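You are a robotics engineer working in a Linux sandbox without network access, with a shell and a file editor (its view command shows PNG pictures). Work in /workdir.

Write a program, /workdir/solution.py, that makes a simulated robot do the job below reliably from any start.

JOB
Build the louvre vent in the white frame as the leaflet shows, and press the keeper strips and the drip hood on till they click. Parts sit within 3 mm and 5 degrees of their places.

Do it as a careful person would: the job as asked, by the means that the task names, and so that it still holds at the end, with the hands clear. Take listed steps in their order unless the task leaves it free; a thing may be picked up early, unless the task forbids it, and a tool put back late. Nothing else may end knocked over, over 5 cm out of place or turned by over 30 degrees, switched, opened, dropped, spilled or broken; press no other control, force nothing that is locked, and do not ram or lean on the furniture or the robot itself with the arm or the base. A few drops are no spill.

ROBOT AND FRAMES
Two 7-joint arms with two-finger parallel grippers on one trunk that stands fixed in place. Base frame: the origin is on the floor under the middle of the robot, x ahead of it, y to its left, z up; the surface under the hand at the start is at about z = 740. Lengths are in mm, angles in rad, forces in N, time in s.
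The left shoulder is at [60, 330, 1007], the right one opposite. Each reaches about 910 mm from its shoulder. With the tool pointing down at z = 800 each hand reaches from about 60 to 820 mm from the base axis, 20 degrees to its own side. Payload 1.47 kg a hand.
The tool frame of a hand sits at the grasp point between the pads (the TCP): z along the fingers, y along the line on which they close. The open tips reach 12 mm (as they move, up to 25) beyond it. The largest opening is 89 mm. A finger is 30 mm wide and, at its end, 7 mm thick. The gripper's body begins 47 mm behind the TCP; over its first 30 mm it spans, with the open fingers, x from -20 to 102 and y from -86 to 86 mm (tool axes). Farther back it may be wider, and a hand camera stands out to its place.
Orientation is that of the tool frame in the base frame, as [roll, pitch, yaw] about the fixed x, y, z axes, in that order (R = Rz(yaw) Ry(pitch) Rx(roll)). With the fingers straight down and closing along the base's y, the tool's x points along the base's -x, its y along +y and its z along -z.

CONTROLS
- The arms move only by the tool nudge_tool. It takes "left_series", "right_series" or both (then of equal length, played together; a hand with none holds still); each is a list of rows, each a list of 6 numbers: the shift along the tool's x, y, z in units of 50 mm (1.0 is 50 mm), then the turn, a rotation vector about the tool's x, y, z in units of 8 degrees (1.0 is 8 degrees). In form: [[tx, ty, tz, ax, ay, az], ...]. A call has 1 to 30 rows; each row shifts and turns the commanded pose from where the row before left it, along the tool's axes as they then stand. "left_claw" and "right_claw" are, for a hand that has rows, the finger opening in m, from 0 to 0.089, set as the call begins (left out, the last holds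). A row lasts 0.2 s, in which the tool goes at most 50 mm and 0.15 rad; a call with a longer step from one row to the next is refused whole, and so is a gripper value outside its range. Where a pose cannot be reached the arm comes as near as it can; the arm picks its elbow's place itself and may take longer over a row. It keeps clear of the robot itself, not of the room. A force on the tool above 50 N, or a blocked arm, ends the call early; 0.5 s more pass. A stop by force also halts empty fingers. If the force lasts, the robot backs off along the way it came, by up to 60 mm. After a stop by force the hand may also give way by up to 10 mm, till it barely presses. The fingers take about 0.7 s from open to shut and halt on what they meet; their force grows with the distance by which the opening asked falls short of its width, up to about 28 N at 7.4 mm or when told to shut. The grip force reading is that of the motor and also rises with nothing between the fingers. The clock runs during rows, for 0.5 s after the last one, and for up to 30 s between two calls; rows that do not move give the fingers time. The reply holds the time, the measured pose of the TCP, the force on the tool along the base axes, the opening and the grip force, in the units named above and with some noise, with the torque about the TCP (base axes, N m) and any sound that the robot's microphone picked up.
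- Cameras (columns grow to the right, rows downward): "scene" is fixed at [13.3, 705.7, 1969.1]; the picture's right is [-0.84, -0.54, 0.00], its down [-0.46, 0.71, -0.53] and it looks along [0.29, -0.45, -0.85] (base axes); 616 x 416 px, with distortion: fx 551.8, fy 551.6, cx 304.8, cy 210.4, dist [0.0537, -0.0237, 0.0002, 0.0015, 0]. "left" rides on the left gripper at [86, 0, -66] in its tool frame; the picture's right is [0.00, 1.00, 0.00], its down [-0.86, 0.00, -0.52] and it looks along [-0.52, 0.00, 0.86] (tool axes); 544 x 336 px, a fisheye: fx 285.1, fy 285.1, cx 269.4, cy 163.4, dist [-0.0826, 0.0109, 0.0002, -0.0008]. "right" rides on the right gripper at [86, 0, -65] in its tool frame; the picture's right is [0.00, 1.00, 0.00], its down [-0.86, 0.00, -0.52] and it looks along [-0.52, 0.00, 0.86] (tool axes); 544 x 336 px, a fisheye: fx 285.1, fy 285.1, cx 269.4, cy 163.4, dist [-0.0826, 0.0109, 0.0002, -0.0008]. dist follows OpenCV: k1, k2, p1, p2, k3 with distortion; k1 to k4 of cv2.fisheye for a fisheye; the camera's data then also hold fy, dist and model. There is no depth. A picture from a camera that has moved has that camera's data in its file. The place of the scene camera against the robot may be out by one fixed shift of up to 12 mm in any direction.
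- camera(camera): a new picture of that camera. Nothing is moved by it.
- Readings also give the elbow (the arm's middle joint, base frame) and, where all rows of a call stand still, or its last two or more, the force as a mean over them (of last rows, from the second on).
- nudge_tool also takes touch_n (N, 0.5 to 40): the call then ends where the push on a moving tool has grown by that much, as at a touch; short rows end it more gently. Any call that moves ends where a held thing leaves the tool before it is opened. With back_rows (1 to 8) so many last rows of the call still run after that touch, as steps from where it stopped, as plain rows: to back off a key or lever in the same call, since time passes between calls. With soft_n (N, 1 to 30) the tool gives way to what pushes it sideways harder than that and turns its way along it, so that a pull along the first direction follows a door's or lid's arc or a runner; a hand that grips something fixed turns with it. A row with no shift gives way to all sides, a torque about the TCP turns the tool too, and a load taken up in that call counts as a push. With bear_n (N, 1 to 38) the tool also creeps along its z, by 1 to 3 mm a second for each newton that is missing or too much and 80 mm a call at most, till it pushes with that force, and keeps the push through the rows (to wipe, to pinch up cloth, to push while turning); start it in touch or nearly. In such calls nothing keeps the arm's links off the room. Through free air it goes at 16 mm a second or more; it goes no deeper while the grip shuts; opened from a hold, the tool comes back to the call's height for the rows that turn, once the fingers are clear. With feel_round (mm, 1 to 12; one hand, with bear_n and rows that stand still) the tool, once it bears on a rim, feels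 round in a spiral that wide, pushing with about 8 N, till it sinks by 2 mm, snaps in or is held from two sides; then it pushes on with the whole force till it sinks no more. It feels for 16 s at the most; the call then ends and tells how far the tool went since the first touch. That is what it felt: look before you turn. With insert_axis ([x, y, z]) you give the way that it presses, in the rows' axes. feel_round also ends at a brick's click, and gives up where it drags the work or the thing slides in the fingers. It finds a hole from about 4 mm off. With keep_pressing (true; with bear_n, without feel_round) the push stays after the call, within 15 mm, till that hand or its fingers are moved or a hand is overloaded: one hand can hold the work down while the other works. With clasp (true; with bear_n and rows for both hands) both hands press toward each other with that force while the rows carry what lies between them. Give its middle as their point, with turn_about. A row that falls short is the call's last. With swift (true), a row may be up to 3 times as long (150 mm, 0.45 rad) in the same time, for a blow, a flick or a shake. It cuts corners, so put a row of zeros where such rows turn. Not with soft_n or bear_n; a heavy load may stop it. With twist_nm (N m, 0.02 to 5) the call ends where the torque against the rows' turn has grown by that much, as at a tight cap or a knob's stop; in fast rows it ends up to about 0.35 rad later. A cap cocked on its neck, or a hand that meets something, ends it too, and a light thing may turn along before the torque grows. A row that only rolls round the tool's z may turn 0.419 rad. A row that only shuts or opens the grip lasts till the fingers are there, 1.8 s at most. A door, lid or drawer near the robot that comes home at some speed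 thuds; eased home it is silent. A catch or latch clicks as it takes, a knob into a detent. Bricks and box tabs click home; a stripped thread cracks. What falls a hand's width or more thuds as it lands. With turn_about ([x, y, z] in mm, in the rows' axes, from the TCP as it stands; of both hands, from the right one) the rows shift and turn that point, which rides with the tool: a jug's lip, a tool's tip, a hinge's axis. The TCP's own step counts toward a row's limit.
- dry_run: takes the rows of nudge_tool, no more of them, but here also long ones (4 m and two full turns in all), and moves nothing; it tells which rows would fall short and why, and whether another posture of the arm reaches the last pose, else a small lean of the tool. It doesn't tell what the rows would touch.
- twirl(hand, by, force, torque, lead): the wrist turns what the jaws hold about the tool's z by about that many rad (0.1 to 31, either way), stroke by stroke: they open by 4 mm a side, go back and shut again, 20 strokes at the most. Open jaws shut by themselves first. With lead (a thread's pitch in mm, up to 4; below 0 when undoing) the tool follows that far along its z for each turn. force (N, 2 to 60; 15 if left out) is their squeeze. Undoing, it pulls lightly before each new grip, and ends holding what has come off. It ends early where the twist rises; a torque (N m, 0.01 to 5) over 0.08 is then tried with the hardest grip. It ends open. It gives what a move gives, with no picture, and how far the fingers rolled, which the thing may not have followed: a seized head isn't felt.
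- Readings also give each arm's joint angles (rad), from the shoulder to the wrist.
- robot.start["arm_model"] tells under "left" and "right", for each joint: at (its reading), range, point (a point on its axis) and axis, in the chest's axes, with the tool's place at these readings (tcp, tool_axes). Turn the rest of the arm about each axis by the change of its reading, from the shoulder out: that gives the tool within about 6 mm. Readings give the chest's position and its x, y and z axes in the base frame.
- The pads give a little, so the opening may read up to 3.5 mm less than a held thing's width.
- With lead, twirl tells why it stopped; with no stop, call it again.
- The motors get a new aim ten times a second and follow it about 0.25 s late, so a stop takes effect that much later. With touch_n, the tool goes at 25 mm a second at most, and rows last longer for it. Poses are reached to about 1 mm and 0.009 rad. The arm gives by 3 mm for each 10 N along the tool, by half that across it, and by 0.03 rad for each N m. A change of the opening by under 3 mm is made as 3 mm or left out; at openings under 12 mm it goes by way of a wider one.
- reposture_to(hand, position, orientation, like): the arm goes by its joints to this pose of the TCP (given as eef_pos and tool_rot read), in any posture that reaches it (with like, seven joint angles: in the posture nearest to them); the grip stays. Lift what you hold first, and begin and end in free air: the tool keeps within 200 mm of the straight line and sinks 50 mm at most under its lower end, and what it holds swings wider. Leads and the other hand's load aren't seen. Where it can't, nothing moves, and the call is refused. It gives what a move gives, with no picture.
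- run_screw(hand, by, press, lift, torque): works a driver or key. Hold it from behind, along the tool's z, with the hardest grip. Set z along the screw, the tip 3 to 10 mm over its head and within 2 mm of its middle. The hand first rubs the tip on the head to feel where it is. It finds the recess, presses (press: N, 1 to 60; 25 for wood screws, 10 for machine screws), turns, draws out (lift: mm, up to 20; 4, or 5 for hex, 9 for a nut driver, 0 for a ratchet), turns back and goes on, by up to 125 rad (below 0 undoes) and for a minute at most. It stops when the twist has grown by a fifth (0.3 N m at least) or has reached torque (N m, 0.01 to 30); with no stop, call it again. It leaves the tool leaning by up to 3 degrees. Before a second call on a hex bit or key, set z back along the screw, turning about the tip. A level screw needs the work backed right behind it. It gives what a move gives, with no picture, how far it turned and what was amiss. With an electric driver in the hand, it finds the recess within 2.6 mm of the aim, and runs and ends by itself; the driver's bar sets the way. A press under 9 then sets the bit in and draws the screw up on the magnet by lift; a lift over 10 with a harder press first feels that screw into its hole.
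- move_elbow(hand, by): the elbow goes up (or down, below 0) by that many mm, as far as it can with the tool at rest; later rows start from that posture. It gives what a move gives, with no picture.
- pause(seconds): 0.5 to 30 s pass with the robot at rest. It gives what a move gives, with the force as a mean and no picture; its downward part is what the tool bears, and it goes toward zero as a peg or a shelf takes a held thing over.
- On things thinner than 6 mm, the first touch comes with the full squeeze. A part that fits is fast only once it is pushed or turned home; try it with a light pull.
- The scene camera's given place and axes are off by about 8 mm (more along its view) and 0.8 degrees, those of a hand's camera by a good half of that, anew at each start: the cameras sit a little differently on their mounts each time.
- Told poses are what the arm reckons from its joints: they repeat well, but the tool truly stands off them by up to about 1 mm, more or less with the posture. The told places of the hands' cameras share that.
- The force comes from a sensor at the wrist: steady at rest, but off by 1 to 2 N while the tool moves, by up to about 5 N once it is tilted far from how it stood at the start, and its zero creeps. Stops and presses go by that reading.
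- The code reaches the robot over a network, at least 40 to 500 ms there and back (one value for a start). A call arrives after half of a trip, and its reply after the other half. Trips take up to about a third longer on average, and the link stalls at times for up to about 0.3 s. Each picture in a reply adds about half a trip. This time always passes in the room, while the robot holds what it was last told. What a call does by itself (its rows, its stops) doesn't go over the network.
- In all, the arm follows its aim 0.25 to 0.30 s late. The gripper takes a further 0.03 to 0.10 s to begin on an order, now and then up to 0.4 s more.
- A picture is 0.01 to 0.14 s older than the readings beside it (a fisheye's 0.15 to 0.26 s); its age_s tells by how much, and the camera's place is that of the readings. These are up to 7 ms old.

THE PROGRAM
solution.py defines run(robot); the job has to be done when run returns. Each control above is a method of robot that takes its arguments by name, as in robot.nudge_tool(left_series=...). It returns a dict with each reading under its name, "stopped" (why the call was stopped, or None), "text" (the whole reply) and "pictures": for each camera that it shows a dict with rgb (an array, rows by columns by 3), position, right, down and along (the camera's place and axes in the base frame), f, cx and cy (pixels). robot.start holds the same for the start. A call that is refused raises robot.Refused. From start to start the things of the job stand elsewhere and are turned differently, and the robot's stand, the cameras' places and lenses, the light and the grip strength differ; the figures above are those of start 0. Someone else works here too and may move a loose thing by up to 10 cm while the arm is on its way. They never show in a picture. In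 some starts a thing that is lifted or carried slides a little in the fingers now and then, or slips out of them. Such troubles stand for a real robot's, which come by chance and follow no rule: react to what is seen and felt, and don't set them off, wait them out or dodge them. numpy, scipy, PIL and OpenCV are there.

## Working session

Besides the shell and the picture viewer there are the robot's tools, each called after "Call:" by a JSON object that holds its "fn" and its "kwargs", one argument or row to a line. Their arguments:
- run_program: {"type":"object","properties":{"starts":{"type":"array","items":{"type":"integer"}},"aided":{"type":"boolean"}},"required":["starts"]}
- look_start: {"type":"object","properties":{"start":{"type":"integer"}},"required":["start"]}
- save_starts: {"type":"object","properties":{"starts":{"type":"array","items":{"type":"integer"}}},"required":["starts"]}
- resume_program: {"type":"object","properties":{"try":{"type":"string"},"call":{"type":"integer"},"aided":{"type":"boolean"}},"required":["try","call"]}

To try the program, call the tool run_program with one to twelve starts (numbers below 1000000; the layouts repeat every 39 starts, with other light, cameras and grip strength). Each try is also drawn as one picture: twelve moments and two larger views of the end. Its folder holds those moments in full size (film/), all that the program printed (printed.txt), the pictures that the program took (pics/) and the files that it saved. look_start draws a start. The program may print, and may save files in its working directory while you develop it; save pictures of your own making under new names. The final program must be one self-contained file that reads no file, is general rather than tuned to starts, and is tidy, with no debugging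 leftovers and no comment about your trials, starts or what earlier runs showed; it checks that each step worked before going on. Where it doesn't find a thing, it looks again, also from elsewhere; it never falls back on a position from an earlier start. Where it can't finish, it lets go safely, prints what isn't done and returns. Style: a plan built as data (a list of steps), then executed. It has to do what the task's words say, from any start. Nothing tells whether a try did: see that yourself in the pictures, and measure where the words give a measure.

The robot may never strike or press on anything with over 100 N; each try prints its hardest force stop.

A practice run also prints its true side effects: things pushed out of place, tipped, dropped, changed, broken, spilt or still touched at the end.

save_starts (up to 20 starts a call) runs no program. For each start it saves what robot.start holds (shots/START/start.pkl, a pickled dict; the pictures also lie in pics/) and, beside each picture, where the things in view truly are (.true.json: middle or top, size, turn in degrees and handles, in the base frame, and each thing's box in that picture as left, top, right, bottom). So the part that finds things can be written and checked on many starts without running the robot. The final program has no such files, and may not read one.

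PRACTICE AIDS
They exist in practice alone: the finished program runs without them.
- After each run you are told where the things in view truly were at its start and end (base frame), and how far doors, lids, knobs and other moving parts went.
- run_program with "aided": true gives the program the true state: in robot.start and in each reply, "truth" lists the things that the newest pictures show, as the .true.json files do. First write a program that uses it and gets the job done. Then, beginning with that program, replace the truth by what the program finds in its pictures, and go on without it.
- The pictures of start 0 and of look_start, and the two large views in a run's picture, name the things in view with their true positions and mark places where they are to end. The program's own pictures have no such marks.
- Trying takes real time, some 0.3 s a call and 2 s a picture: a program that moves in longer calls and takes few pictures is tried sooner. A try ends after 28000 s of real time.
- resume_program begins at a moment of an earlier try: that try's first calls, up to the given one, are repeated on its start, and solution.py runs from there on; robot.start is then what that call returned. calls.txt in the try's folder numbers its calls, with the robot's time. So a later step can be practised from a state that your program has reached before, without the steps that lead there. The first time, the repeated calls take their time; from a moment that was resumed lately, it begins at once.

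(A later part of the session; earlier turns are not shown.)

Call:
{"fn": "run_program", "kwargs": {
  "starts": [200,201,202,203,204,205,206,207,208,209,210,211]
}}

```text
start 200: the program ran to its end; ended at 1047 s after 581 calls; force stops 0; side effects: none; picture: runs/051_start200/film.png
truly, at the start (base frame, mm): insect screen middle [573.0, -287.0, 748.0], turned -179.0 degrees; black slat comb middle [481.0, -76.0, 767.0], turned -90.0 degrees; black slat comb middle [481.0, -128.0, 767.0], turned -90.0 degrees; louvre slat middle [381.0, 355.0, 764.0], turned -90.0 degrees; louvre slat middle [411.0, 355.0, 764.0], turned -90.0 degrees; louvre slat middle [441.0, 355.0, 764.0], turned -90.0 degrees; louvre slat middle [471.0, 355.0, 764.0], turned -90.0 degrees; louvre slat middle [501.0, 355.0, 764.0], turned -90.0 degrees; louvre slat middle [531.0, 355.0, 764.0], turned -90.0 degrees; louvre slat middle [561.0, 355.0, 764.0], turned -90.0 degrees; white keeper strip middle [610.0, 384.0, 746.0], turned 5.0 degrees; white keeper strip middle [789.0, 375.0, 746.0], turned 179.0 degrees; drip hood middle [689.0, -172.0, 747.0], turned 95.0 degrees; label middle [529.0, 615.0, 815.0], turned -90.0 degrees; label feeder middle [567.0, 615.0, 777.0], turned -90.0 degrees
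truly, at the end (base frame, mm): insect screen middle [517.0, 86.0, 761.0], turned 90.0 degrees; black slat comb middle [517.0, 173.0, 776.0], turned -90.0 degrees; black slat comb middle [516.0, -3.0, 776.0], turned -90.0 degrees; louvre slat middle [439.0, 85.0, 779.0], turned -90.0 degrees; louvre slat middle [520.0, 84.0, 779.0], turned -90.0 degrees; louvre slat middle [574.0, 85.0, 779.0], turned -90.0 degrees; louvre slat middle [601.0, 85.0, 779.0], turned 90.0 degrees; louvre slat middle [547.0, 86.0, 779.0], turned 90.0 degrees; louvre slat middle [493.0, 85.0, 779.0], turned 90.0 degrees; louvre slat middle [466.0, 86.0, 779.0], turned 90.0 degrees; white keeper strip middle [516.0, -3.0, 803.0], turned -90.0 degrees; white keeper strip middle [517.0, 173.0, 803.0], turned -90.0 degrees; drip hood middle [632.0, 85.0, 796.0], turned -90.0 degrees; label middle [529.0, 615.0, 815.0], turned -90.0 degrees; label feeder middle [567.0, 615.0, 777.0], turned -90.0 degrees; mailer right inner wall middle [471.0, 747.0, 741.0], turned to 0.0 degrees (shut 90.0, open 0.0)
truly, parts that move: mailer right inner wall turns from 90 (shut) to 0 (open) degrees: 0 at the start, 0 to 0 on the way, 0 at the end; mailer right back ear turns from 90 (shut) to 0 (open) degrees: 0 at the start, 0 to 0 on the way, 0 at the end
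The louvre vent is built.

start 201: the program ran to its end; ended at 954 s after 522 calls; force stops 0; side effects: none; picture: runs/051_start201/film.png
truly, at the start (base frame, mm): insect screen middle [439.0, -287.0, 748.0], turned 32.0 degrees; black slat comb middle [526.0, -51.0, 763.0], turned 93.0 degrees; black slat comb middle [481.0, -128.0, 767.0], turned -90.0 degrees; louvre slat middle [381.0, 355.0, 764.0], turned -90.0 degrees; louvre slat middle [411.0, 355.0, 764.0], turned -90.0 degrees; louvre slat middle [441.0, 355.0, 764.0], turned -90.0 degrees; louvre slat middle [471.0, 355.0, 764.0], turned -90.0 degrees; louvre slat middle [501.0, 355.0, 764.0], turned -90.0 degrees; louvre slat middle [531.0, 355.0, 764.0], turned -90.0 degrees; louvre slat middle [561.0, 355.0, 764.0], turned -90.0 degrees; white keeper strip middle [614.0, 413.0, 746.0], turned 4.0 degrees; white keeper strip middle [767.0, 414.0, 746.0], turned -165.0 degrees; drip hood middle [714.0, -279.0, 747.0], turned 141.0 degrees; leaflet middle [841.0, 23.0, 873.0], turned -104.0 degrees
truly, at the end (base frame, mm): insect screen middle [517.0, 85.0, 761.0], turned -90.0 degrees; black slat comb middle [516.0, -3.0, 776.0], turned -90.0 degrees; black slat comb middle [516.0, 173.0, 776.0], turned -90.0 degrees; louvre slat middle [465.0, 85.0, 779.0], turned 90.0 degrees; louvre slat middle [600.0, 84.0, 779.0], turned -90.0 degrees; louvre slat middle [519.0, 84.0, 779.0], turned -90.0 degrees; louvre slat middle [546.0, 85.0, 779.0], turned 90.0 degrees; louvre slat middle [492.0, 84.0, 779.0], turned 90.0 degrees; louvre slat middle [573.0, 84.0, 779.0], turned 90.0 degrees; louvre slat middle [438.0, 84.0, 779.0], turned 90.0 degrees; white keeper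 strip middle [516.0, -3.0, 803.0], turned -90.0 degrees; white keeper strip middle [516.0, 173.0, 803.0], turned 90.0 degrees; drip hood middle [632.0, 85.0, 796.0], turned -90.0 degrees; label middle [529.0, 615.0, 815.0], turned -90.0 degrees; label feeder middle [567.0, 615.0, 777.0], turned -90.0 degrees; mailer right inner wall middle [471.0, 747.0, 741.0], turned to 0.0 degrees (shut 90.0, open 0.0)
truly, parts that move: mailer right inner wall turns from 90 (shut) to 0 (open) degrees: 0 at the start, 0 to 0 on the way, 0 at the end; mailer right lid wing turns from 90 (shut) to 0 (open) degrees: 0 at the start, 0 to 0 on the way, 0 at the end; mailer right wall top turns from 90 (shut) to 0 (open) degrees: 0 at the start, 0 to 0 on the way, 0 at the end; mailer right back ear turns from 90 (shut) to 0 (open) degrees: 0 at the start, 0 to 0 on the way, 0 at the end; mailer right front ear turns from 90 (shut) to 0 (open) degrees: -0 at the start, -0 to -0 on the way, -0 at the end
The louvre vent is built.

start 202: the program ran to its end; ended at 868 s after 506 calls; force stops 0; side effects: none; picture: runs/051_start202/film.png
truly, at the start (base frame, mm): insect screen middle [677.0, -447.0, 748.0], turned 13.0 degrees; black slat comb middle [581.0, -176.0, 767.0], turned -90.0 degrees; black slat comb middle [581.0, -228.0, 767.0], turned -90.0 degrees; louvre slat middle [481.0, 255.0, 764.0], turned -90.0 degrees; louvre slat middle [511.0, 255.0, 764.0], turned -90.0 degrees; louvre slat middle [541.0, 255.0, 764.0], turned -90.0 degrees; louvre slat middle [571.0, 255.0, 764.0], turned -90.0 degrees; louvre slat middle [601.0, 255.0, 764.0], turned -90.0 degrees; louvre slat middle [631.0, 255.0, 764.0], turned -90.0 degrees; louvre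 slat middle [661.0, 255.0, 764.0], turned -90.0 degrees; white keeper strip middle [716.0, 249.0, 746.0], turned -5.0 degrees; white keeper strip middle [869.0, 326.0, 746.0], turned 118.0 degrees; drip hood middle [867.0, -238.0, 747.0], turned 179.0 degrees
truly, at the end (base frame, mm): insect screen middle [617.0, -16.0, 761.0], turned 90.0 degrees; black slat comb middle [617.0, 73.0, 776.0], turned -90.0 degrees; black slat comb middle [617.0, -104.0, 776.0], turned -90.0 degrees; louvre slat middle [701.0, -15.0, 779.0], turned 90.0 degrees; louvre slat middle [647.0, -15.0, 779.0], turned -90.0 degrees; louvre slat middle [674.0, -15.0, 779.0], turned -90.0 degrees; louvre slat middle [620.0, -15.0, 779.0], turned -90.0 degrees; louvre slat middle [593.0, -15.0, 779.0], turned 90.0 degrees; louvre slat middle [566.0, -14.0, 779.0], turned -90.0 degrees; louvre slat middle [539.0, -16.0, 779.0], turned 90.0 degrees; white keeper strip middle [617.0, -104.0, 803.0], turned 90.0 degrees; white keeper strip middle [617.0, 73.0, 803.0], turned 90.0 degrees; drip hood middle [732.0, -15.0, 796.0], turned -90.0 degrees; mailer right front ear middle [487.0, 720.0, 741.0], turned to -0.0 degrees (shut 90.0, open 0.0); label middle [629.0, 515.0, 815.0], turned -90.0 degrees; mailer right inner wall middle [571.0, 647.0, 741.0], turned to 0.0 degrees (shut 90.0, open 0.0)
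truly, parts that move: mailer right front ear turns from 90 (shut) to 0 (open) degrees: -0 at the start, -0 to -0 on the way, -0 at the end; mailer right inner wall turns from 90 (shut) to 0 (open) degrees: 0 at the start, 0 to 0 on the way, 0 at the end
The louvre vent is built.

start 203: the program ran to its end; ended at 1111 s after 605 calls; force stops 0; side effects: none; picture: runs/051_start203/film.png
truly, at the start (base frame, mm): insect screen middle [518.0, -367.0, 748.0], turned 85.0 degrees; black slat comb middle [481.0, -176.0, 767.0], turned -90.0 degrees; black slat comb middle [481.0, -228.0, 767.0], turned -90.0 degrees; louvre slat middle [381.0, 255.0, 764.0], turned -90.0 degrees; louvre slat middle [411.0, 255.0, 764.0], turned -90.0 degrees; louvre slat middle [441.0, 255.0, 764.0], turned -90.0 degrees; louvre slat middle [471.0, 255.0, 764.0], turned -90.0 degrees; louvre slat middle [501.0, 255.0, 764.0], turned -90.0 degrees; louvre slat middle [531.0, 255.0, 764.0], turned -90.0 degrees; louvre slat middle [561.0, 255.0, 764.0], turned -90.0 degrees; white keeper strip middle [619.0, 256.0, 746.0], turned 3.0 degrees; white keeper strip middle [690.0, 304.0, 746.0], turned -7.0 degrees; drip hood middle [781.0, -325.0, 747.0], turned -2.0 degrees; label middle [529.0, 515.0, 815.0], turned -90.0 degrees; label feeder middle [567.0, 515.0, 777.0], turned -90.0 degrees
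truly, at the end (base frame, mm): insect screen middle [517.0, -15.0, 761.0], turned 90.0 degrees; black slat comb middle [516.0, 73.0, 776.0], turned -90.0 degrees; black slat comb middle [516.0, -103.0, 776.0], turned -90.0 degrees; louvre slat middle [438.0, -16.0, 779.0], turned -90.0 degrees; louvre slat middle [573.0, -16.0, 779.0], turned -90.0 degrees; louvre slat middle [600.0, -15.0, 779.0], turned -90.0 degrees; louvre slat middle [546.0, -14.0, 779.0], turned 90.0 degrees; louvre slat middle [519.0, -16.0, 779.0], turned 90.0 degrees; louvre slat middle [492.0, -15.0, 779.0], turned -90.0 degrees; louvre slat middle [465.0, -14.0, 779.0], turned -90.0 degrees; white keeper strip middle [516.0, 73.0, 803.0], turned 90.0 degrees; white keeper strip middle [516.0, -103.0, 803.0], turned -90.0 degrees; drip hood middle [632.0, -15.0, 796.0], turned -90.0 degrees; label middle [529.0, 515.0, 815.0], turned -90.0 degrees; mailer right front ear middle [386.0, 720.0, 741.0], turned to -0.0 degrees (shut 90.0, open 0.0); mailer right inner wall middle [471.0, 647.0, 741.0], turned to 0.0 degrees (shut 90.0, open 0.0)
truly, parts that move: mailer right front ear turns from 90 (shut) to 0 (open) degrees: -0 at the start, -0 to -0 on the way, -0 at the end; mailer right inner wall turns from 90 (shut) to 0 (open) degrees: 0 at the start, 0 to 0 on the way, 0 at the end; mailer right wall top turns from 90 (shut) to 0 (open) degrees: 0 at the start, 0 to 0 on the way, 0 at the end
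The louvre vent is built.

start 204: the program ran to its end; ended at 1052 s after 506 calls; force stops 0; side effects: none; picture: runs/051_start204/film.png
truly, at the start (base frame, mm): insect screen middle [487.0, -405.0, 748.0], turned -148.0 degrees; black slat comb middle [706.0, 92.0, 763.0], turned -177.0 degrees; black slat comb middle [481.0, -228.0, 767.0], turned -90.0 degrees; louvre slat middle [381.0, 255.0, 764.0], turned -90.0 degrees; louvre slat middle [411.0, 255.0, 764.0], turned -90.0 degrees; louvre slat middle [441.0, 255.0, 764.0], turned -90.0 degrees; louvre slat middle [471.0, 255.0, 764.0], turned -90.0 degrees; louvre slat middle [501.0, 255.0, 764.0], turned -90.0 degrees; louvre slat middle [531.0, 255.0, 764.0], turned -90.0 degrees; louvre slat middle [561.0, 255.0, 764.0], turned -90.0 degrees; white keeper strip middle [610.0, 272.0, 746.0], turned -6.0 degrees; white keeper strip middle [666.0, 329.0, 746.0], turned -179.0 degrees; drip hood middle [804.0, -321.0, 747.0], turned -141.0 degrees; label middle [529.0, 515.0, 815.0], turned -90.0 degrees
truly, at the end (base frame, mm): insect screen middle [517.0, -15.0, 761.0], turned 90.0 degrees; black slat comb middle [517.0, 73.0, 776.0], turned -90.0 degrees; black slat comb middle [516.0, -103.0, 776.0], turned -90.0 degrees; louvre slat middle [439.0, -15.0, 779.0], turned 90.0 degrees; louvre slat middle [574.0, -15.0, 779.0], turned -90.0 degrees; louvre slat middle [493.0, -15.0, 779.0], turned -90.0 degrees; louvre slat middle [601.0, -16.0, 779.0], turned 90.0 degrees; louvre slat middle [520.0, -15.0, 779.0], turned 90.0 degrees; louvre slat middle [547.0, -15.0, 779.0], turned -90.0 degrees; louvre slat middle [466.0, -15.0, 779.0], turned -90.0 degrees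; white keeper strip middle [516.0, -103.0, 803.0], turned -90.0 degrees; white keeper strip middle [517.0, 73.0, 803.0], turned 90.0 degrees; drip hood middle [632.0, -15.0, 796.0], turned -90.0 degrees; label middle [529.0, 515.0, 815.0], turned -90.0 degrees; mailer right front ear middle [387.0, 720.0, 741.0], turned to -0.0 degrees (shut 90.0, open 0.0); mailer right inner wall middle [471.0, 647.0, 741.0], turned to 0.0 degrees (shut 90.0, open 0.0)
truly, parts that move: mailer right front ear turns from 90 (shut) to 0 (open) degrees: -0 at the start, -0 to -0 on the way, -0 at the end; mailer right inner wall turns from 90 (shut) to 0 (open) degrees: 0 at the start, 0 to 0 on the way, 0 at the end; mailer right wall top turns from 90 (shut) to 0 (open) degrees: 0 at the start, 0 to 0 on the way, 0 at the end
The louvre vent is built.

start 205: the program ran to its end; ended at 998 s after 506 calls; force stops 0; side effects: none; picture: runs/051_start205/film.png
truly, at the start (base frame, mm): insect screen middle [485.0, -402.0, 748.0], turned 115.0 degrees; black slat comb middle [481.0, -176.0, 767.0], turned -90.0 degrees; black slat comb middle [481.0, -228.0, 767.0], turned -90.0 degrees; louvre slat middle [381.0, 255.0, 764.0], turned -90.0 degrees; louvre slat middle [411.0, 255.0, 764.0], turned -90.0 degrees; louvre slat middle [441.0, 255.0, 764.0], turned -90.0 degrees; louvre slat middle [471.0, 255.0, 764.0], turned -90.0 degrees; louvre slat middle [501.0, 255.0, 764.0], turned -90.0 degrees; louvre slat middle [531.0, 255.0, 764.0], turned -90.0 degrees; louvre slat middle [561.0, 255.0, 764.0], turned -90.0 degrees; white keeper strip middle [612.0, 237.0, 746.0], turned -9.0 degrees; white keeper strip middle [678.0, 258.0, 746.0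], turned -4.0 degrees; drip hood middle [669.0, -282.0, 747.0], turned -74.0 degrees; label middle [529.0, 515.0, 815.0], turned -90.0 degrees; label feeder middle [567.0, 515.0, 777.0], turned -90.0 degrees
truly, at the end (base frame, mm): insect screen middle [516.0, -15.0, 761.0], turned -90.0 degrees; black slat comb middle [516.0, 73.0, 776.0], turned -90.0 degrees; black slat comb middle [516.0, -104.0, 776.0], turned -90.0 degrees; louvre slat middle [519.0, -15.0, 779.0], turned 90.0 degrees; louvre slat middle [600.0, -16.0, 779.0], turned -90.0 degrees; louvre slat middle [573.0, -15.0, 779.0], turned 90.0 degrees; louvre slat middle [546.0, -15.0, 779.0], turned 90.0 degrees; louvre slat middle [492.0, -16.0, 779.0], turned 90.0 degrees; louvre slat middle [465.0, -15.0, 779.0], turned -90.0 degrees; louvre slat middle [438.0, -16.0, 779.0], turned -90.0 degrees; white keeper strip middle [516.0, -104.0, 803.0], turned 90.0 degrees; white keeper strip middle [516.0, 73.0, 803.0], turned 90.0 degrees; drip hood middle [632.0, -15.0, 796.0], turned -90.0 degrees; label middle [529.0, 515.0, 815.0], turned -90.0 degrees; mailer right front ear middle [387.0, 720.0, 741.0], turned to -0.0 degrees (shut 90.0, open 0.0); mailer right inner wall middle [471.0, 647.0, 741.0], turned to 0.0 degrees (shut 90.0, open 0.0)
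truly, parts that move: mailer right front ear turns from 90 (shut) to 0 (open) degrees: -0 at the start, -0 to -0 on the way, -0 at the end; mailer right inner wall turns from 90 (shut) to 0 (open) degrees: 0 at the start, 0 to 0 on the way, 0 at the end; mailer right wall top turns from 90 (shut) to 0 (open) degrees: 0 at the start, 0 to 0 on the way, 0 at the end
The louvre vent is built.

start 206: the program ran to its end; ended at 937 s after 533 calls; force stops 0; side effects: none; picture: runs/051_start206/film.png
truly, at the start (base frame, mm): insect screen middle [381.0, -296.0, 748.0], turned -10.0 degrees; black slat comb middle [636.0, -21.0, 763.0], turned -172.0 degrees; black slat comb middle [431.0, -128.0, 767.0], turned -90.0 degrees; louvre slat middle [331.0, 355.0, 764.0], turned -90.0 degrees; louvre slat middle [361.0, 355.0, 764.0], turned -90.0 degrees; louvre slat middle [391.0, 355.0, 764.0], turned -90.0 degrees; louvre slat middle [421.0, 355.0, 764.0], turned -90.0 degrees; louvre slat middle [451.0, 355.0, 764.0], turned -90.0 degrees; louvre slat middle [481.0, 355.0, 764.0], turned -90.0 degrees; louvre slat middle [511.0, 355.0, 764.0], turned -90.0 degrees; white keeper strip middle [634.0, 455.0, 746.0], turned -104.0 degrees; white keeper strip middle [648.0, 234.0, 746.0], turned 2.0 degrees; drip hood middle [677.0, -277.0, 747.0], turned -152.0 degrees; label middle [479.0, 615.0, 815.0], turned -90.0 degrees; label feeder middle [517.0, 615.0, 777.0], turned -90.0 degrees; leaflet middle [803.0, 106.0, 873.0], turned -86.0 degrees
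truly, at the end (base frame, mm): insect screen middle [467.0, 86.0, 761.0], turned -90.0 degrees; black slat comb middle [467.0, 174.0, 776.0], turned -90.0 degrees; black slat comb middle [466.0, -4.0, 776.0], turned -90.0 degrees; louvre slat middle [388.0, 85.0, 779.0], turned 90.0 degrees; louvre slat middle [550.0, 84.0, 779.0], turned 90.0 degrees; louvre slat middle [496.0, 86.0, 779.0], turned -90.0 degrees; louvre slat middle [442.0, 86.0, 779.0], turned 90.0 degrees; louvre slat middle [469.0, 85.0, 779.0], turned 90.0 degrees; louvre slat middle [523.0, 86.0, 779.0], turned 90.0 degrees; louvre slat middle [415.0, 86.0, 779.0], turned 90.0 degrees; white keeper strip middle [466.0, -4.0, 803.0], turned 90.0 degrees; white keeper strip middle [467.0, 174.0, 803.0], turned -90.0 degrees; drip hood middle [582.0, 85.0, 796.0], turned -90.0 degrees; label middle [479.0, 615.0, 815.0], turned -90.0 degrees; label feeder middle [517.0, 615.0, 777.0], turned -90.0 degrees; mailer right inner wall middle [421.0, 747.0, 741.0], turned to 0.0 degrees (shut 90.0, open 0.0)
truly, parts that move: mailer right inner wall turns from 90 (shut) to 0 (open) degrees: 0 at the start, 0 to 0 on the way, 0 at the end
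The louvre vent is built.

start 207: the program ran to its end; ended at 986 s after 511 calls; force stops 0; side effects: none; picture: runs/051_start207/film.png
truly, at the start (base frame, mm): insect screen middle [533.0, -399.0, 748.0], turned 10.0 degrees; black slat comb middle [531.0, -126.0, 767.0], turned -90.0 degrees; black slat comb middle [531.0, -178.0, 767.0], turned -90.0 degrees; louvre slat middle [431.0, 305.0, 764.0], turned -90.0 degrees; louvre slat middle [461.0, 305.0, 764.0], turned -90.0 degrees; louvre slat middle [491.0, 305.0, 764.0], turned -90.0 degrees; louvre slat middle [521.0, 305.0, 764.0], turned -90.0 degrees; louvre slat middle [551.0, 305.0, 764.0], turned -90.0 degrees; louvre slat middle [581.0, 305.0, 764.0], turned -90.0 degrees; louvre slat middle [611.0, 305.0, 764.0], turned -90.0 degrees; white keeper strip middle [666.0, 327.0, 746.0], turned 3.0 degrees; white keeper strip middle [792.0, 422.0, 746.0], turned 176.0 degrees; drip hood middle [746.0, -201.0, 747.0], turned -84.0 degrees
truly, at the end (base frame, mm): insect screen middle [567.0, 36.0, 761.0], turned 90.0 degrees; black slat comb middle [567.0, 123.0, 776.0], turned -90.0 degrees; black slat comb middle [565.0, -54.0, 776.0], turned -90.0 degrees; louvre slat middle [515.0, 35.0, 779.0], turned 90.0 degrees; louvre slat middle [596.0, 35.0, 779.0], turned -90.0 degrees; louvre slat middle [650.0, 35.0, 779.0], turned -90.0 degrees; louvre slat middle [542.0, 36.0, 779.0], turned 90.0 degrees; louvre slat middle [623.0, 36.0, 779.0], turned -90.0 degrees; louvre slat middle [488.0, 36.0, 779.0], turned -90.0 degrees; louvre slat middle [569.0, 35.0, 779.0], turned 90.0 degrees; white keeper strip middle [565.0, -54.0, 803.0], turned -90.0 degrees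; white keeper strip middle [567.0, 123.0, 803.0], turned 90.0 degrees; drip hood middle [682.0, 35.0, 796.0], turned -90.0 degrees; mailer right front ear middle [437.0, 770.0, 741.0], turned to -0.0 degrees (shut 90.0, open 0.0); mailer right inner wall middle [521.0, 697.0, 741.0], turned to 0.0 degrees (shut 90.0, open 0.0)
truly, parts that move: mailer right front ear turns from 90 (shut) to 0 (open) degrees: -0 at the start, -0 to -0 on the way, -0 at the end; mailer right inner wall turns from 90 (shut) to 0 (open) degrees: 0 at the start, 0 to 0 on the way, 0 at the end
The louvre vent is built.

start 208: the program ran to its end; ended at 1210 s after 626 calls; force stops 0; side effects: none; picture: runs/051_start208/film.png
truly, at the start (base frame, mm): insect screen middle [484.0, -484.0, 748.0], turned -32.0 degrees; black slat comb middle [481.0, -226.0, 767.0], turned -90.0 degrees; black slat comb middle [481.0, -278.0, 767.0], turned -90.0 degrees; louvre slat middle [381.0, 205.0, 764.0], turned -90.0 degrees; louvre slat middle [411.0, 205.0, 764.0], turned -90.0 degrees; louvre slat middle [441.0, 205.0, 764.0], turned -90.0 degrees; louvre slat middle [471.0, 205.0, 764.0], turned -90.0 degrees; louvre slat middle [501.0, 205.0, 764.0], turned -90.0 degrees; louvre slat middle [531.0, 205.0, 764.0], turned -90.0 degrees; louvre slat middle [561.0, 205.0, 764.0], turned -90.0 degrees; white keeper strip middle [611.0, 207.0, 746.0], turned 9.0 degrees; white keeper strip middle [682.0, 141.0, 746.0], turned 10.0 degrees; drip hood middle [757.0, -356.0, 747.0], turned 115.0 degrees; label middle [529.0, 465.0, 815.0], turned -90.0 degrees; label feeder middle [567.0, 465.0, 777.0], turned -90.0 degrees
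truly, at the end (base frame, mm): insect screen middle [516.0, -65.0, 761.0], turned 90.0 degrees; black slat comb middle [516.0, 23.0, 776.0], turned -90.0 degrees; black slat comb middle [516.0, -154.0, 776.0], turned -90.0 degrees; louvre slat middle [492.0, -65.0, 779.0], turned -90.0 degrees; louvre slat middle [573.0, -65.0, 779.0], turned -90.0 degrees; louvre slat middle [519.0, -64.0, 779.0], turned 90.0 degrees; louvre slat middle [600.0, -65.0, 779.0], turned -90.0 degrees; louvre slat middle [546.0, -65.0, 779.0], turned 90.0 degrees; louvre slat middle [465.0, -66.0, 779.0], turned -90.0 degrees; louvre slat middle [438.0, -65.0, 779.0], turned 90.0 degrees; white keeper strip middle [516.0, 23.0, 803.0], turned 90.0 degrees; white keeper strip middle [516.0, -154.0, 803.0], turned 90.0 degrees; drip hood middle [632.0, -65.0, 796.0], turned -90.0 degrees; label middle [529.0, 465.0, 815.0], turned -90.0 degrees; mailer right front ear middle [387.0, 670.0, 741.0], turned to -0.0 degrees (shut 90.0, open 0.0); mailer right inner wall middle [471.0, 597.0, 741.0], turned to 0.0 degrees (shut 90.0, open 0.0)
truly, parts that move: mailer right front ear turns from 90 (shut) to 0 (open) degrees: -0 at the start, -0 to -0 on the way, -0 at the end; mailer right inner wall turns from 90 (shut) to 0 (open) degrees: 0 at the start, 0 to 0 on the way, 0 at the end; mailer right wall top turns from 90 (shut) to 0 (open) degrees: 0 at the start, 0 to 0 on the way, 0 at the end; mailer front wall turns from 90 (shut) to 0 (open) degrees: 0 at the start, 0 to 0 on the way, 0 at the end; mailer right outer wall turns from 90 (shut) to 0 (open) degrees: 0 at the start, 0 to 0 on the way, 0 at the end
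The louvre vent is built.

start 209: the program ran to its end; ended at 990 s after 585 calls; force stops 0; side effects: none; picture: runs/051_start209/film.png
truly, at the start (base frame, mm): insect screen middle [618.0, -253.0, 748.0], turned 98.0 degrees; black slat comb middle [431.0, -26.0, 767.0], turned -90.0 degrees; black slat comb middle [431.0, -78.0, 767.0], turned -90.0 degrees; louvre slat middle [331.0, 405.0, 764.0], turned -90.0 degrees; louvre slat middle [361.0, 405.0, 764.0], turned -90.0 degrees; louvre slat middle [391.0, 405.0, 764.0], turned -90.0 degrees; louvre slat middle [421.0, 405.0, 764.0], turned -90.0 degrees; louvre slat middle [451.0, 405.0, 764.0], turned -90.0 degrees; louvre slat middle [481.0, 405.0, 764.0], turned -90.0 degrees; louvre slat middle [511.0, 405.0, 764.0], turned -90.0 degrees; white keeper strip middle [565.0, 411.0, 746.0], turned 0.0 degrees; white keeper strip middle [635.0, 439.0, 746.0], turned -5.0 degrees; drip hood middle [632.0, -27.0, 747.0], turned -114.0 degrees; label middle [479.0, 665.0, 815.0], turned -90.0 degrees; label feeder middle [517.0, 665.0, 777.0], turned -90.0 degrees; leaflet middle [798.0, 161.0, 873.0], turned -88.0 degrees
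truly, at the end (base frame, mm): insect screen middle [466.0, 136.0, 761.0], turned 90.0 degrees; black slat comb middle [466.0, 223.0, 776.0], turned -90.0 degrees; black slat comb middle [466.0, 46.0, 776.0], turned -90.0 degrees; louvre slat middle [415.0, 135.0, 779.0], turned -90.0 degrees; louvre slat middle [523.0, 134.0, 779.0], turned 90.0 degrees; louvre slat middle [550.0, 135.0, 779.0], turned 90.0 degrees; louvre slat middle [496.0, 136.0, 779.0], turned -90.0 degrees; louvre slat middle [469.0, 136.0, 779.0], turned -90.0 degrees; louvre slat middle [442.0, 134.0, 779.0], turned -90.0 degrees; louvre slat middle [388.0, 134.0, 779.0], turned -90.0 degrees; white keeper strip middle [466.0, 223.0, 803.0], turned -90.0 degrees; white keeper strip middle [466.0, 46.0, 803.0], turned 90.0 degrees; drip hood middle [582.0, 135.0, 796.0], turned -90.0 degrees; label middle [479.0, 665.0, 815.0], turned -90.0 degrees; label feeder middle [517.0, 665.0, 777.0], turned -90.0 degrees; mailer right inner wall middle [421.0, 797.0, 741.0], turned to 0.0 degrees (shut 90.0, open 0.0)
truly, parts that move: mailer right inner wall turns from 90 (shut) to 0 (open) degrees: 0 at the start, 0 to 0 on the way, 0 at the end
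The louvre vent is built.

start 210: the program ran to its end; ended at 877 s after 495 calls; force stops 0; side effects: none; picture: runs/051_start210/film.png
truly, at the start (base frame, mm): insect screen middle [484.0, -300.0, 748.0], turned 55.0 degrees; black slat comb middle [481.0, -76.0, 767.0], turned -90.0 degrees; black slat comb middle [714.0, -83.0, 763.0], turned -92.0 degrees; louvre slat middle [381.0, 355.0, 764.0], turned -90.0 degrees; louvre slat middle [411.0, 355.0, 764.0], turned -90.0 degrees; louvre slat middle [441.0, 355.0, 764.0], turned -90.0 degrees; louvre slat middle [471.0, 355.0, 764.0], turned -90.0 degrees; louvre slat middle [501.0, 355.0, 764.0], turned -90.0 degrees; louvre slat middle [531.0, 355.0, 764.0], turned -90.0 degrees; louvre slat middle [561.0, 355.0, 764.0], turned -90.0 degrees; white keeper strip middle [643.0, 384.0, 746.0], turned 12.0 degrees; white keeper strip middle [710.0, 178.0, 746.0], turned 176.0 degrees; drip hood middle [864.0, -186.0, 747.0], turned 159.0 degrees
truly, at the end (base frame, mm): insect screen middle [516.0, 84.0, 761.0], turned 90.0 degrees; black slat comb middle [516.0, -4.0, 776.0], turned -90.0 degrees; black slat comb middle [517.0, 173.0, 776.0], turned -90.0 degrees; louvre slat middle [438.0, 85.0, 779.0], turned -90.0 degrees; louvre slat middle [492.0, 85.0, 779.0], turned -90.0 degrees; louvre slat middle [546.0, 85.0, 779.0], turned -90.0 degrees; louvre slat middle [600.0, 85.0, 779.0], turned 90.0 degrees; louvre slat middle [573.0, 85.0, 779.0], turned 90.0 degrees; louvre slat middle [519.0, 85.0, 779.0], turned 90.0 degrees; louvre slat middle [465.0, 85.0, 779.0], turned -90.0 degrees; white keeper strip middle [517.0, 173.0, 803.0], turned 90.0 degrees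; white keeper strip middle [516.0, -4.0, 803.0], turned 90.0 degrees; drip hood middle [632.0, 85.0, 796.0], turned -90.0 degrees; label middle [529.0, 615.0, 815.0], turned -90.0 degrees; label feeder middle [567.0, 615.0, 777.0], turned -90.0 degrees; mailer right inner wall middle [471.0, 747.0, 741.0], turned to 0.0 degrees (shut 90.0, open 0.0)
truly, parts that move: mailer right inner wall turns from 90 (shut) to 0 (open) degrees: 0 at the start, 0 to 0 on the way, 0 at the end
The louvre vent is built.

start 211: the program ran to its end; ended at 1082 s after 551 calls; force stops 0; side effects: none; picture: runs/051_start211/film.png
truly, at the start (base frame, mm): insect screen middle [561.0, -251.0, 748.0], turned -97.0 degrees; black slat comb middle [581.0, -76.0, 767.0], turned -90.0 degrees; black slat comb middle [581.0, -128.0, 767.0], turned -90.0 degrees; louvre slat middle [481.0, 355.0, 764.0], turned -90.0 degrees; louvre slat middle [511.0, 355.0, 764.0], turned -90.0 degrees; louvre slat middle [541.0, 355.0, 764.0], turned -90.0 degrees; louvre slat middle [571.0, 355.0, 764.0], turned -90.0 degrees; louvre slat middle [601.0, 355.0, 764.0], turned -90.0 degrees; louvre slat middle [631.0, 355.0, 764.0], turned -90.0 degrees; louvre slat middle [661.0, 355.0, 764.0], turned -90.0 degrees; white keeper strip middle [722.0, 398.0, 746.0], turned -3.0 degrees; white keeper strip middle [848.0, 430.0, 746.0], turned -48.0 degrees; drip hood middle [772.0, -154.0, 747.0], turned -143.0 degrees; label middle [629.0, 615.0, 815.0], turned -90.0 degrees
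truly, at the end (base frame, mm): insect screen middle [616.0, 85.0, 761.0], turned 90.0 degrees; black slat comb middle [617.0, 173.0, 776.0], turned -90.0 degrees; black slat comb middle [616.0, -3.0, 776.0], turned -90.0 degrees; louvre slat middle [565.0, 86.0, 779.0], turned 90.0 degrees; louvre slat middle [592.0, 84.0, 779.0], turned 90.0 degrees; louvre slat middle [700.0, 85.0, 779.0], turned 90.0 degrees; louvre slat middle [673.0, 86.0, 779.0], turned 90.0 degrees; louvre slat middle [619.0, 86.0, 779.0], turned -90.0 degrees; louvre slat middle [646.0, 85.0, 779.0], turned 90.0 degrees; louvre slat middle [538.0, 86.0, 779.0], turned 90.0 degrees; white keeper strip middle [616.0, -3.0, 803.0], turned 90.0 degrees; white keeper strip middle [617.0, 173.0, 803.0], turned -90.0 degrees; drip hood middle [732.0, 85.0, 796.0], turned -90.0 degrees
truly, parts that move: mailer right inner wall turns from 90 (shut) to 0 (open) degrees: 0 at the start, 0 to 0 on the way, 0 at the end
The louvre vent is built.
```

View /workdir/runs/051_start208/film.png

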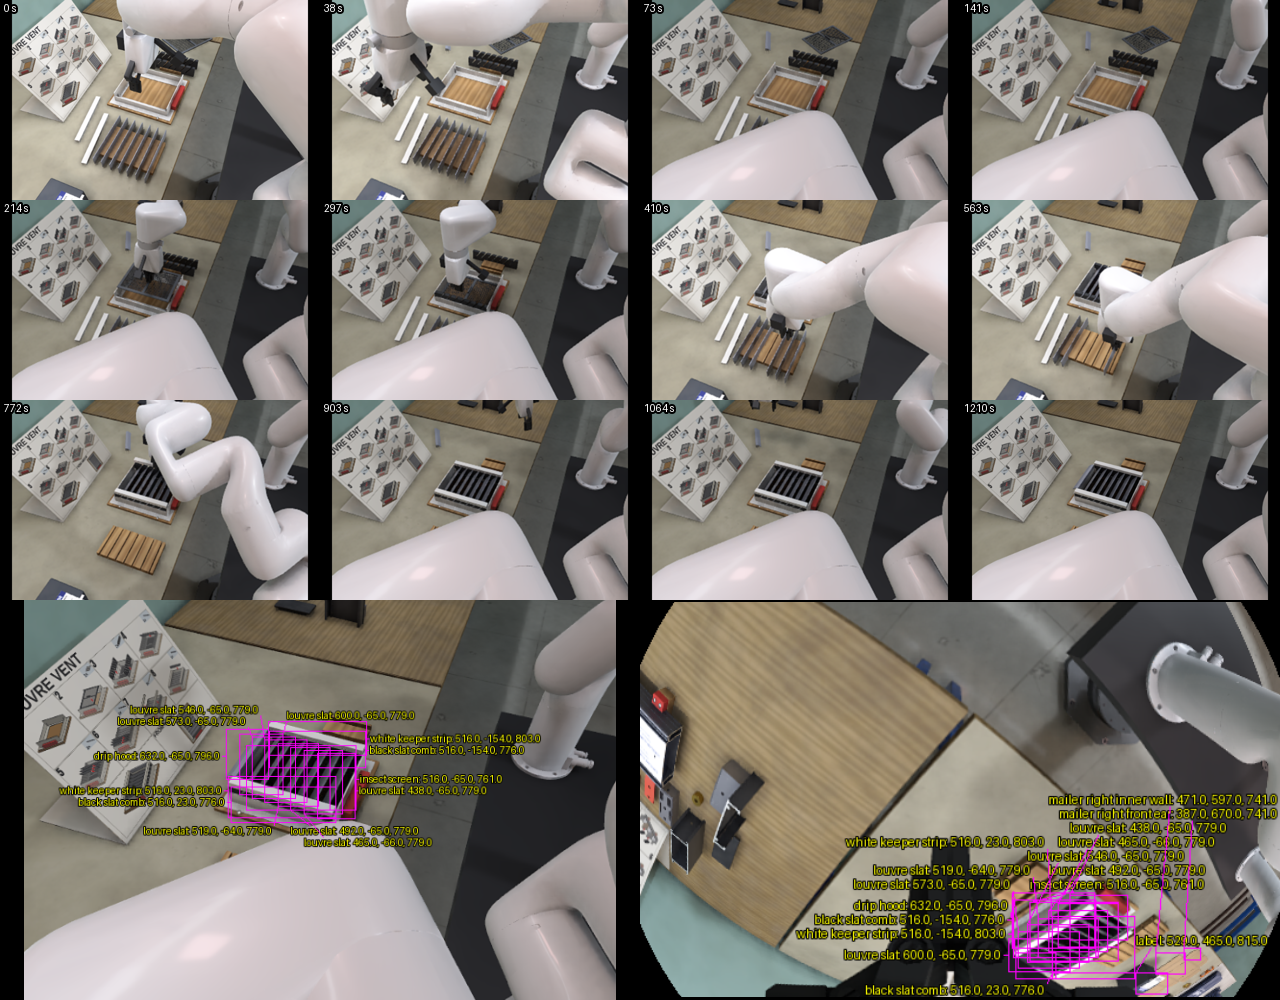

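```bash
cd /workdir; cp -r src src_ok8; ls runs/051_start208; cat runs/051_start208/printed.txt; awk 'length>120 {print FILENAME": "FNR": "length}' src/*.py; cat dev/dbg.py | head -120
```

```text
calls.txt
film
film.png
pics
printed.txt
solution.py
The louvre vent is built.
src/a_geometry.py: 190: 121
src/b_vision.py: 180: 123
src/e_plan.py: 17: 121
src/f_bench.py: 86: 121
src/f_bench.py: 183: 121
src/g_job.py: 67: 127
src/g_job.py: 123: 122
src/g_job.py: 134: 121


# ---- debugging suffix
import pickle, time, traceback
np.set_printoptions(precision=2, suppress=True, linewidth=200)
LOG = open('log.txt', 'w', buffering=1); REC = []; CTX = {'tag': '', 'n': 0, 'b': None}
def log(*a): print('%3d' % CTX['n'], *a, file=LOG)
def wrap(owner, name, after=None, before=None):
    raw = owner.__dict__[name] if isinstance(owner, type) else owner[name]
    static = isinstance(raw, staticmethod); f = raw.__func__ if static else raw
    def g(*a, **k):
        old = CTX['tag']; CTX['tag'] = name if name not in ('call', 'shoot', 'feel', 'move', 'swing_to') else old
        if before: before(*a, **k)
        t = time.process_time()
        try: r = f(*a, **k)
        except Trouble as e:
            if not getattr(e, 'seen', 0): log('   TROUBLE in', name, e); e.seen = 1
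            raise
        finally: CTX['tag'] = old
        CTX['dt'] = time.process_time() - t
        if after: after(r, *a, **k)
        return r
    if isinstance(owner, type): setattr(owner, name, staticmethod(g) if static else g)
    else: owner[name] = g
def P(p): return '(%.1f %.1f %.1f|%.1f)' % (*p[:3, 3], heading(p))
def _call(r, h, control, **k):
    CTX['n'] += 1
    if h.reading('grip_force') > 10: CTX['gap'] = h.gap
    for l in h.readings['text'].split('\n'):
        if 'heard' in l: log('   ', l, 'F', h.reading('ft_force'))
    if r and "row's line" not in r: log('    STOP', r)
wrap(Hand, 'call', _call)
def _shoot(s, h):
    CTX['n'] += 1; b = CTX['b']
    REC.append(dict(joints=h.joints, leverage=s.leverage, side=h.side, tool=s.tool, gap=h.gap, mount=h.mount, cal=h.calibrated, tag=CTX['tag'], n=CTX['n'],
                    pic=dict(rgb=s.rgb.astype(np.uint8), f=s.focal[0], fy=s.focal[1], cx=s.centre[0], cy=s.centre[1], dist=list(s.lens[3::-1])),
                    load=h.load and (h.load.kind.name, h.load.pose), fixed=[(t.kind.name, t.pose) for t in b.fixed], loose=[(t.kind.name, t.pose) for t in b.loose], focus=CTX.get('focus')))
wrap(Hand, 'shoot', _shoot)
_fit = fit_edges
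def fit_edges(*a, **k):
    r = _fit(*a, **k); CTX['fits'] = (CTX.get('fits', []) + [r])[-16:]; return r
def focus(part): CTX['focus'] = (part.kind.name, part.pose)
wrap(Builder, '__init__', lambda r, b, robot: CTX.update(b=b))
wrap(globals(), 'calibrate', lambda r, *a: log('calibrate', r is not None and P(r), 'sup', np.array([f.support for f in CTX['fits'][-7:]]), *[h.offsets for h in a[0]], '%.0fs' % CTX['dt']))
wrap(globals(), 'search', lambda r, kind, n, shots, *a: log('search', kind.name, len(shots), '%.1fs' % CTX['dt'], ' '.join('%.2f%s' % (t.merit, P(t.pose)) for t in r[:n + 1])))
wrap(Builder, 'attempt', None, lambda b, step: log('==', step.task, 't', b.hands[0].readings['time_s']))
def G(g):
    z = g.tool[:3, 2]; return 'grasp(%.0f %.0f %.0f|lean %.0f %.0f|yaw %.0f)' % (*g.tool[:3, 3], math.degrees(math.asin(-z[0])), math.degrees(math.asin(-z[1])), heading(g.tool))
wrap(Builder, 'plan_carry', lambda c, b, part, step: log(' plan', P(part.pose), None) if c is None else log(' plan', P(part.pose), c.hand.side, G(c.grasp), 'w%.0f' % c.grasp.width, 'HANDOVER ' + G(c.onward.grasp) if c.onward else ' > '.join(map(P, c.track)) if c.track else 'lean %.0f' % math.degrees(math.acos(min(1, c.variant[2, 2]))), '%.1fs' % CTX['dt']))
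wrap(Builder, 'look_over', None, lambda b, part, c: focus(part))
wrap(Bench, 'confirm', lambda r, b, part, s: log(' confirm', part.kind.name, r, difference(CTX['was'], part.pose)[[0, 1, 2, 5]], 'sup', np.array([f.support for f in CTX['fits'][-14::2]]), '%.2f' % CTX['fits'][-1].support, CTX['fits'][-1].count), lambda b, part, s: CTX.update(was=part.pose))
wrap(Builder, 'pick_up', lambda r, b, part, h, g: log(' picked gap', h.gap, 'grip', h.reading('grip_force')))
wrap(Builder, 'measure', lambda r, h: log(' measure load', difference(inv(CTX['b'].in_hand[2].tool), h.load.pose), 'sup', np.array([f.support for f in CTX['fits'][-3:]]), 'gap', h.gap))
def _feel(r, h):
    CTX['feels'] = (CTX.get('feels', []) + [r])[-8:]
    if CTX['tag'] == 'lead_in':
        if CTX.get('free') is None: CTX['free'] = r; return
        ax = CTX['way'][0][:3, :3]; d = (r - CTX['free']) @ ax
        log('   at', difference(CTX['way'][-1], h.pose @ h.load.pose)[:3], 'F', d[0], 'M', d[1].round())
wrap(Hand, 'feel', _feel)
wrap(Builder, 'lead_in', lambda r, b, h, way, step: log(' lead_in ->', r, difference(way[-1], h.pose @ h.load.pose)[:3], 'F', h.reading('ft_force')), lambda b, h, way, step: CTX.update(free=None, way=way))
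wrap(Builder, 'descend')
_move = Hand.move
def move(h, *a, **k):
    r = _move(h, *a, **k)
    if CTX['tag'] == 'bear': CTX['bear'].append(h.reading('ft_force').round().astype(int).tolist())
    return r
Hand.move = move
wrap(Hand, 'bear', lambda r, h, p, f: log('   bear', p, len(CTX['bear']), CTX['bear'][-4:]), lambda *a: CTX.update(bear=[]))
wrap(Builder, 'slide', lambda r, b, part, h, g, t: log(' slid to', P(part.pose), 'gap', CTX.get('gap')))
wrap(globals(), 'table_edge', lambda r, shots, f: log('edge', difference(f, r)[0]))
wrap(Builder, 'stroke', lambda r, b, part, s, e, f=0: log('  stroke', f, 'N short %.1f' % r, difference(part.pose, e)[:3]))
for _n in ('set_down', 'let_go', 'build_in', 'approach', 'close_on'): wrap(Builder, _n)
def T(part): return '%s %s tilt %.0f pitch %.0f' % (part.kind.name, part.middle().round(1), math.degrees(math.acos(np.clip(part.pose[2, 2], -1, 1))), math.degrees(math.asin(part.pose[2, 0])))
def truths(b, part):
    nm = {'screen': 'insect screen', 'comb': 'black slat comb', 'slat': 'louvre slat', 'keeper strip': 'white keeper strip', 'drip hood': 'drip hood'}[part.kind.name]
    u = sorted([u for u in b.hands[0].readings.get('truth') or [] if u['name'] == nm], key=lambda u: norm(part.middle() - u['centre']))
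    return ' true %s tilt %s' % (u[0]['centre'], u[0].get('tilt')) if u else ''
wrap(Bench, 'find_again', lambda r, b, part: log(' find_again', r, T(part), 'astray', part.astray, 'merit %.2f' % part.merit, truths(b, part)), lambda b, part: focus(part))
wrap(Hunt, 'finds', lambda r, h, *a: log('  hunt %.0fs' % CTX['dt'], [round(t.merit) for t in r[:6]]))
wrap(Builder, 'sight_load', lambda r, b, g, t, take: log(' sight_load', difference(g.pose @ g.load.pose, r), 'sup', np.array([f.support for f in CTX['fits'][-2:]]), truths(b, Thing(g.load.kind, r)), T(Thing(g.load.kind, r))), lambda b, g, t, take: focus(Thing(g.load.kind, g.pose @ g.load.pose)))
wrap(Builder, 'hand_over', lambda r, b, m, t, take: log(' handed over gap', t.gap, 'load', difference(inv(take.tool), t.load.pose)))
wrap(Builder, 'release', None, lambda b, h, g: CTX['tag'] == 'release' and all(x.load for x in b.hands) and log('   both hold: F', *[x.reading('ft_force') for x in b.hands], 'M', *[x.reading('torque') for x in b.hands], 'gaps', *[x.gap for x in b.hands]))
_routes = Bench.routes
def routes(self, hand, end):
    for i, r in enumerate(_routes(self, hand, end)):
        CTX['detour'] = i; CTX['tries'] = CTX.get('tries', 0) + 1
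        yield r
Bench.routes = routes
wrap(Bench, 'swing_to', lambda r, b, h, p, o=None: CTX['tries'] > 2 and log('    route', CTX['tries'], 'detour', CTX['detour'], h.joints), lambda b, h, p, o=None: CTX.update(tries=0))
_swing = Hand.swing
def swing(self, joints):
    try: _swing(self, joints)
    except self.robot.Refused as e: log('    REFUSED', self.side, self.joints, '->', joints, e); raise
    if abs(self.joints - joints).max() > 0.1: log('    other posture', joints, self.joints)
Hand.swing = swing
_run = run
def run(robot):
    t = time.time()
    try: _run(robot)
    except Exception: traceback.print_exc(file=LOG); raise
    finally:
        log('end: cpu %.0f wall %.0f' % (time.process_time(), time.time() - t)); pickle.dump(REC, open('rec.pkl', 'wb'))
```

```bash
cd /workdir; ls; ls runs/051_start208/pics | head -80 | tr '\n' ' '; ls runs/051_start208/film; cat tmp/p1.py
```

```text
__pycache__
dev
lg.sh
mk.sh
pics
runs
shots
solution.py
src
src_ok1
src_ok2
src_ok3
src_ok4
src_ok5
src_ok6
src_ok7
src_ok8
start0
tmp
wip
000_left.json 000_left.png 000_right.json 000_right.png 000_scene.json 000_scene.png 005_right.json 005_right.png 009_right.json 009_right.png 012_right.json 012_right.png 016_right.json 016_right.png 021_left.json 021_left.png 025_left.json 025_left.png 028_left.json 028_left.png 032_left.json 032_left.png 037_right.json 037_right.png 041_right.json 041_right.png 044_right.json 044_right.png 048_right.json 048_right.png 052_right.json 052_right.png 055_right.json 055_right.png 062_left.json 062_left.png 065_left.json 065_left.png 069_left.json 069_left.png 072_left.json 072_left.png 076_left.json 076_left.png 080_left.json 080_left.png 085_right.json 085_right.png 089_right.json 089_right.png 093_right.json 093_right.png 098_left.json 098_left.png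 101_left.json 101_left.png 106_right.json 106_right.png 110_right.json 110_right.png 143_right.json 143_right.png 155_right.json 155_right.png 181_right.json 181_right.png 193_right.json 193_right.png 217_left.json 217_left.png 246_left.json 246_left.png 275_left.json 275_left.png 305_left.json 305_left.png 335_left.json 335_left.png 364_left.json 364_left.png 00_0s.png
01_38s.png
02_73s.png
03_141s.png
04_214s.png
05_297s.png
06_410s.png
07_563s.png
08_772s.png
09_903s.png
10_1064s.png
11_1210s.png
exec(open('/workdir/tmp/common.py').read().replace('[abc]_','[a-g]_'))
class R:
    start=pickle.load(open('/workdir/shots/0/start.pkl','rb'))
def G(g):
    z = g.tool[:3, 2]; return '(%d,%d|%d,%d)' % tuple(round(v) for v in (g.tool[0, 3], g.tool[2,3], math.degrees(math.asin(-z[0])), math.degrees(math.asin(-z[1]))))
def setup(s):
    b=Builder(R); F=truth(s,FRAME)[0]; b.frame=Thing(FRAME,F); b.fixed=[b.frame]; b.top=Thing(TABLE_TOP,F@shift(-199))
    L=[t for t in lay[s] if t['name']=='leaflet']
    if L: b.fixed.append(Thing(LEAFLET,shift(*L[0]['centre'][:2],740)@turn('z',L[0]['yaw'])@shift(0,-96.5)))
    for k in (SCREEN,COMB,KEEPER,HOOD,SLAT): b.loose+=[Thing(k,p) for p in truth(s,k)]
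    b.racks={p:Thing(RACKS[p.kind],p.pose@shift(z=740-p.pose[2,3])) for p in b.loose if p.pose[2,3]>742}
    return b,F
#MAIN
KS=os.environ.get('K','ibwdl')
for s in (map(int,sys.argv[1:]) if len(sys.argv)>1 else range(39)):
    b,F=setup(s); out=[]; t=time.time()
    for st in PLAN:
        part=[p for p in b.loose if p.kind is st.kind][0]; o=st.kind.name[0]
        if st.kind.name[0] in KS or 'K' not in os.environ:
            try:
                for i in range(4):
                    c=b.plan_carry(part,st); o+=c.hand.side[0].upper()+G(c.grasp)+('TIP' if c.grasp.upset[2,2]<0.999 else '')
                    if not c.track: o+='' if c.variant[2,2]>0.9999 else 'LEAN%.0f'%math.degrees(math.acos(c.variant[2,2])); break
                    part.pose=c.track[-1]; o+='TW' if c.grasp in TURNING else ''; o+=''.join('>%d,%d|%d'%(*(p-F)[:2,3],heading(p)) for p in c.track)+' '
            except Trouble as e: o+=' FAIL'
            if st.kind is not SLAT or 'FAIL' in o or '>' in o: out.append(o)
        b.loose.remove(part); part.pose=F@st.seat; b.fixed.append(part)
    print(s,'%.0fs'%(time.time()-t),' '.join(out),flush=True)
```

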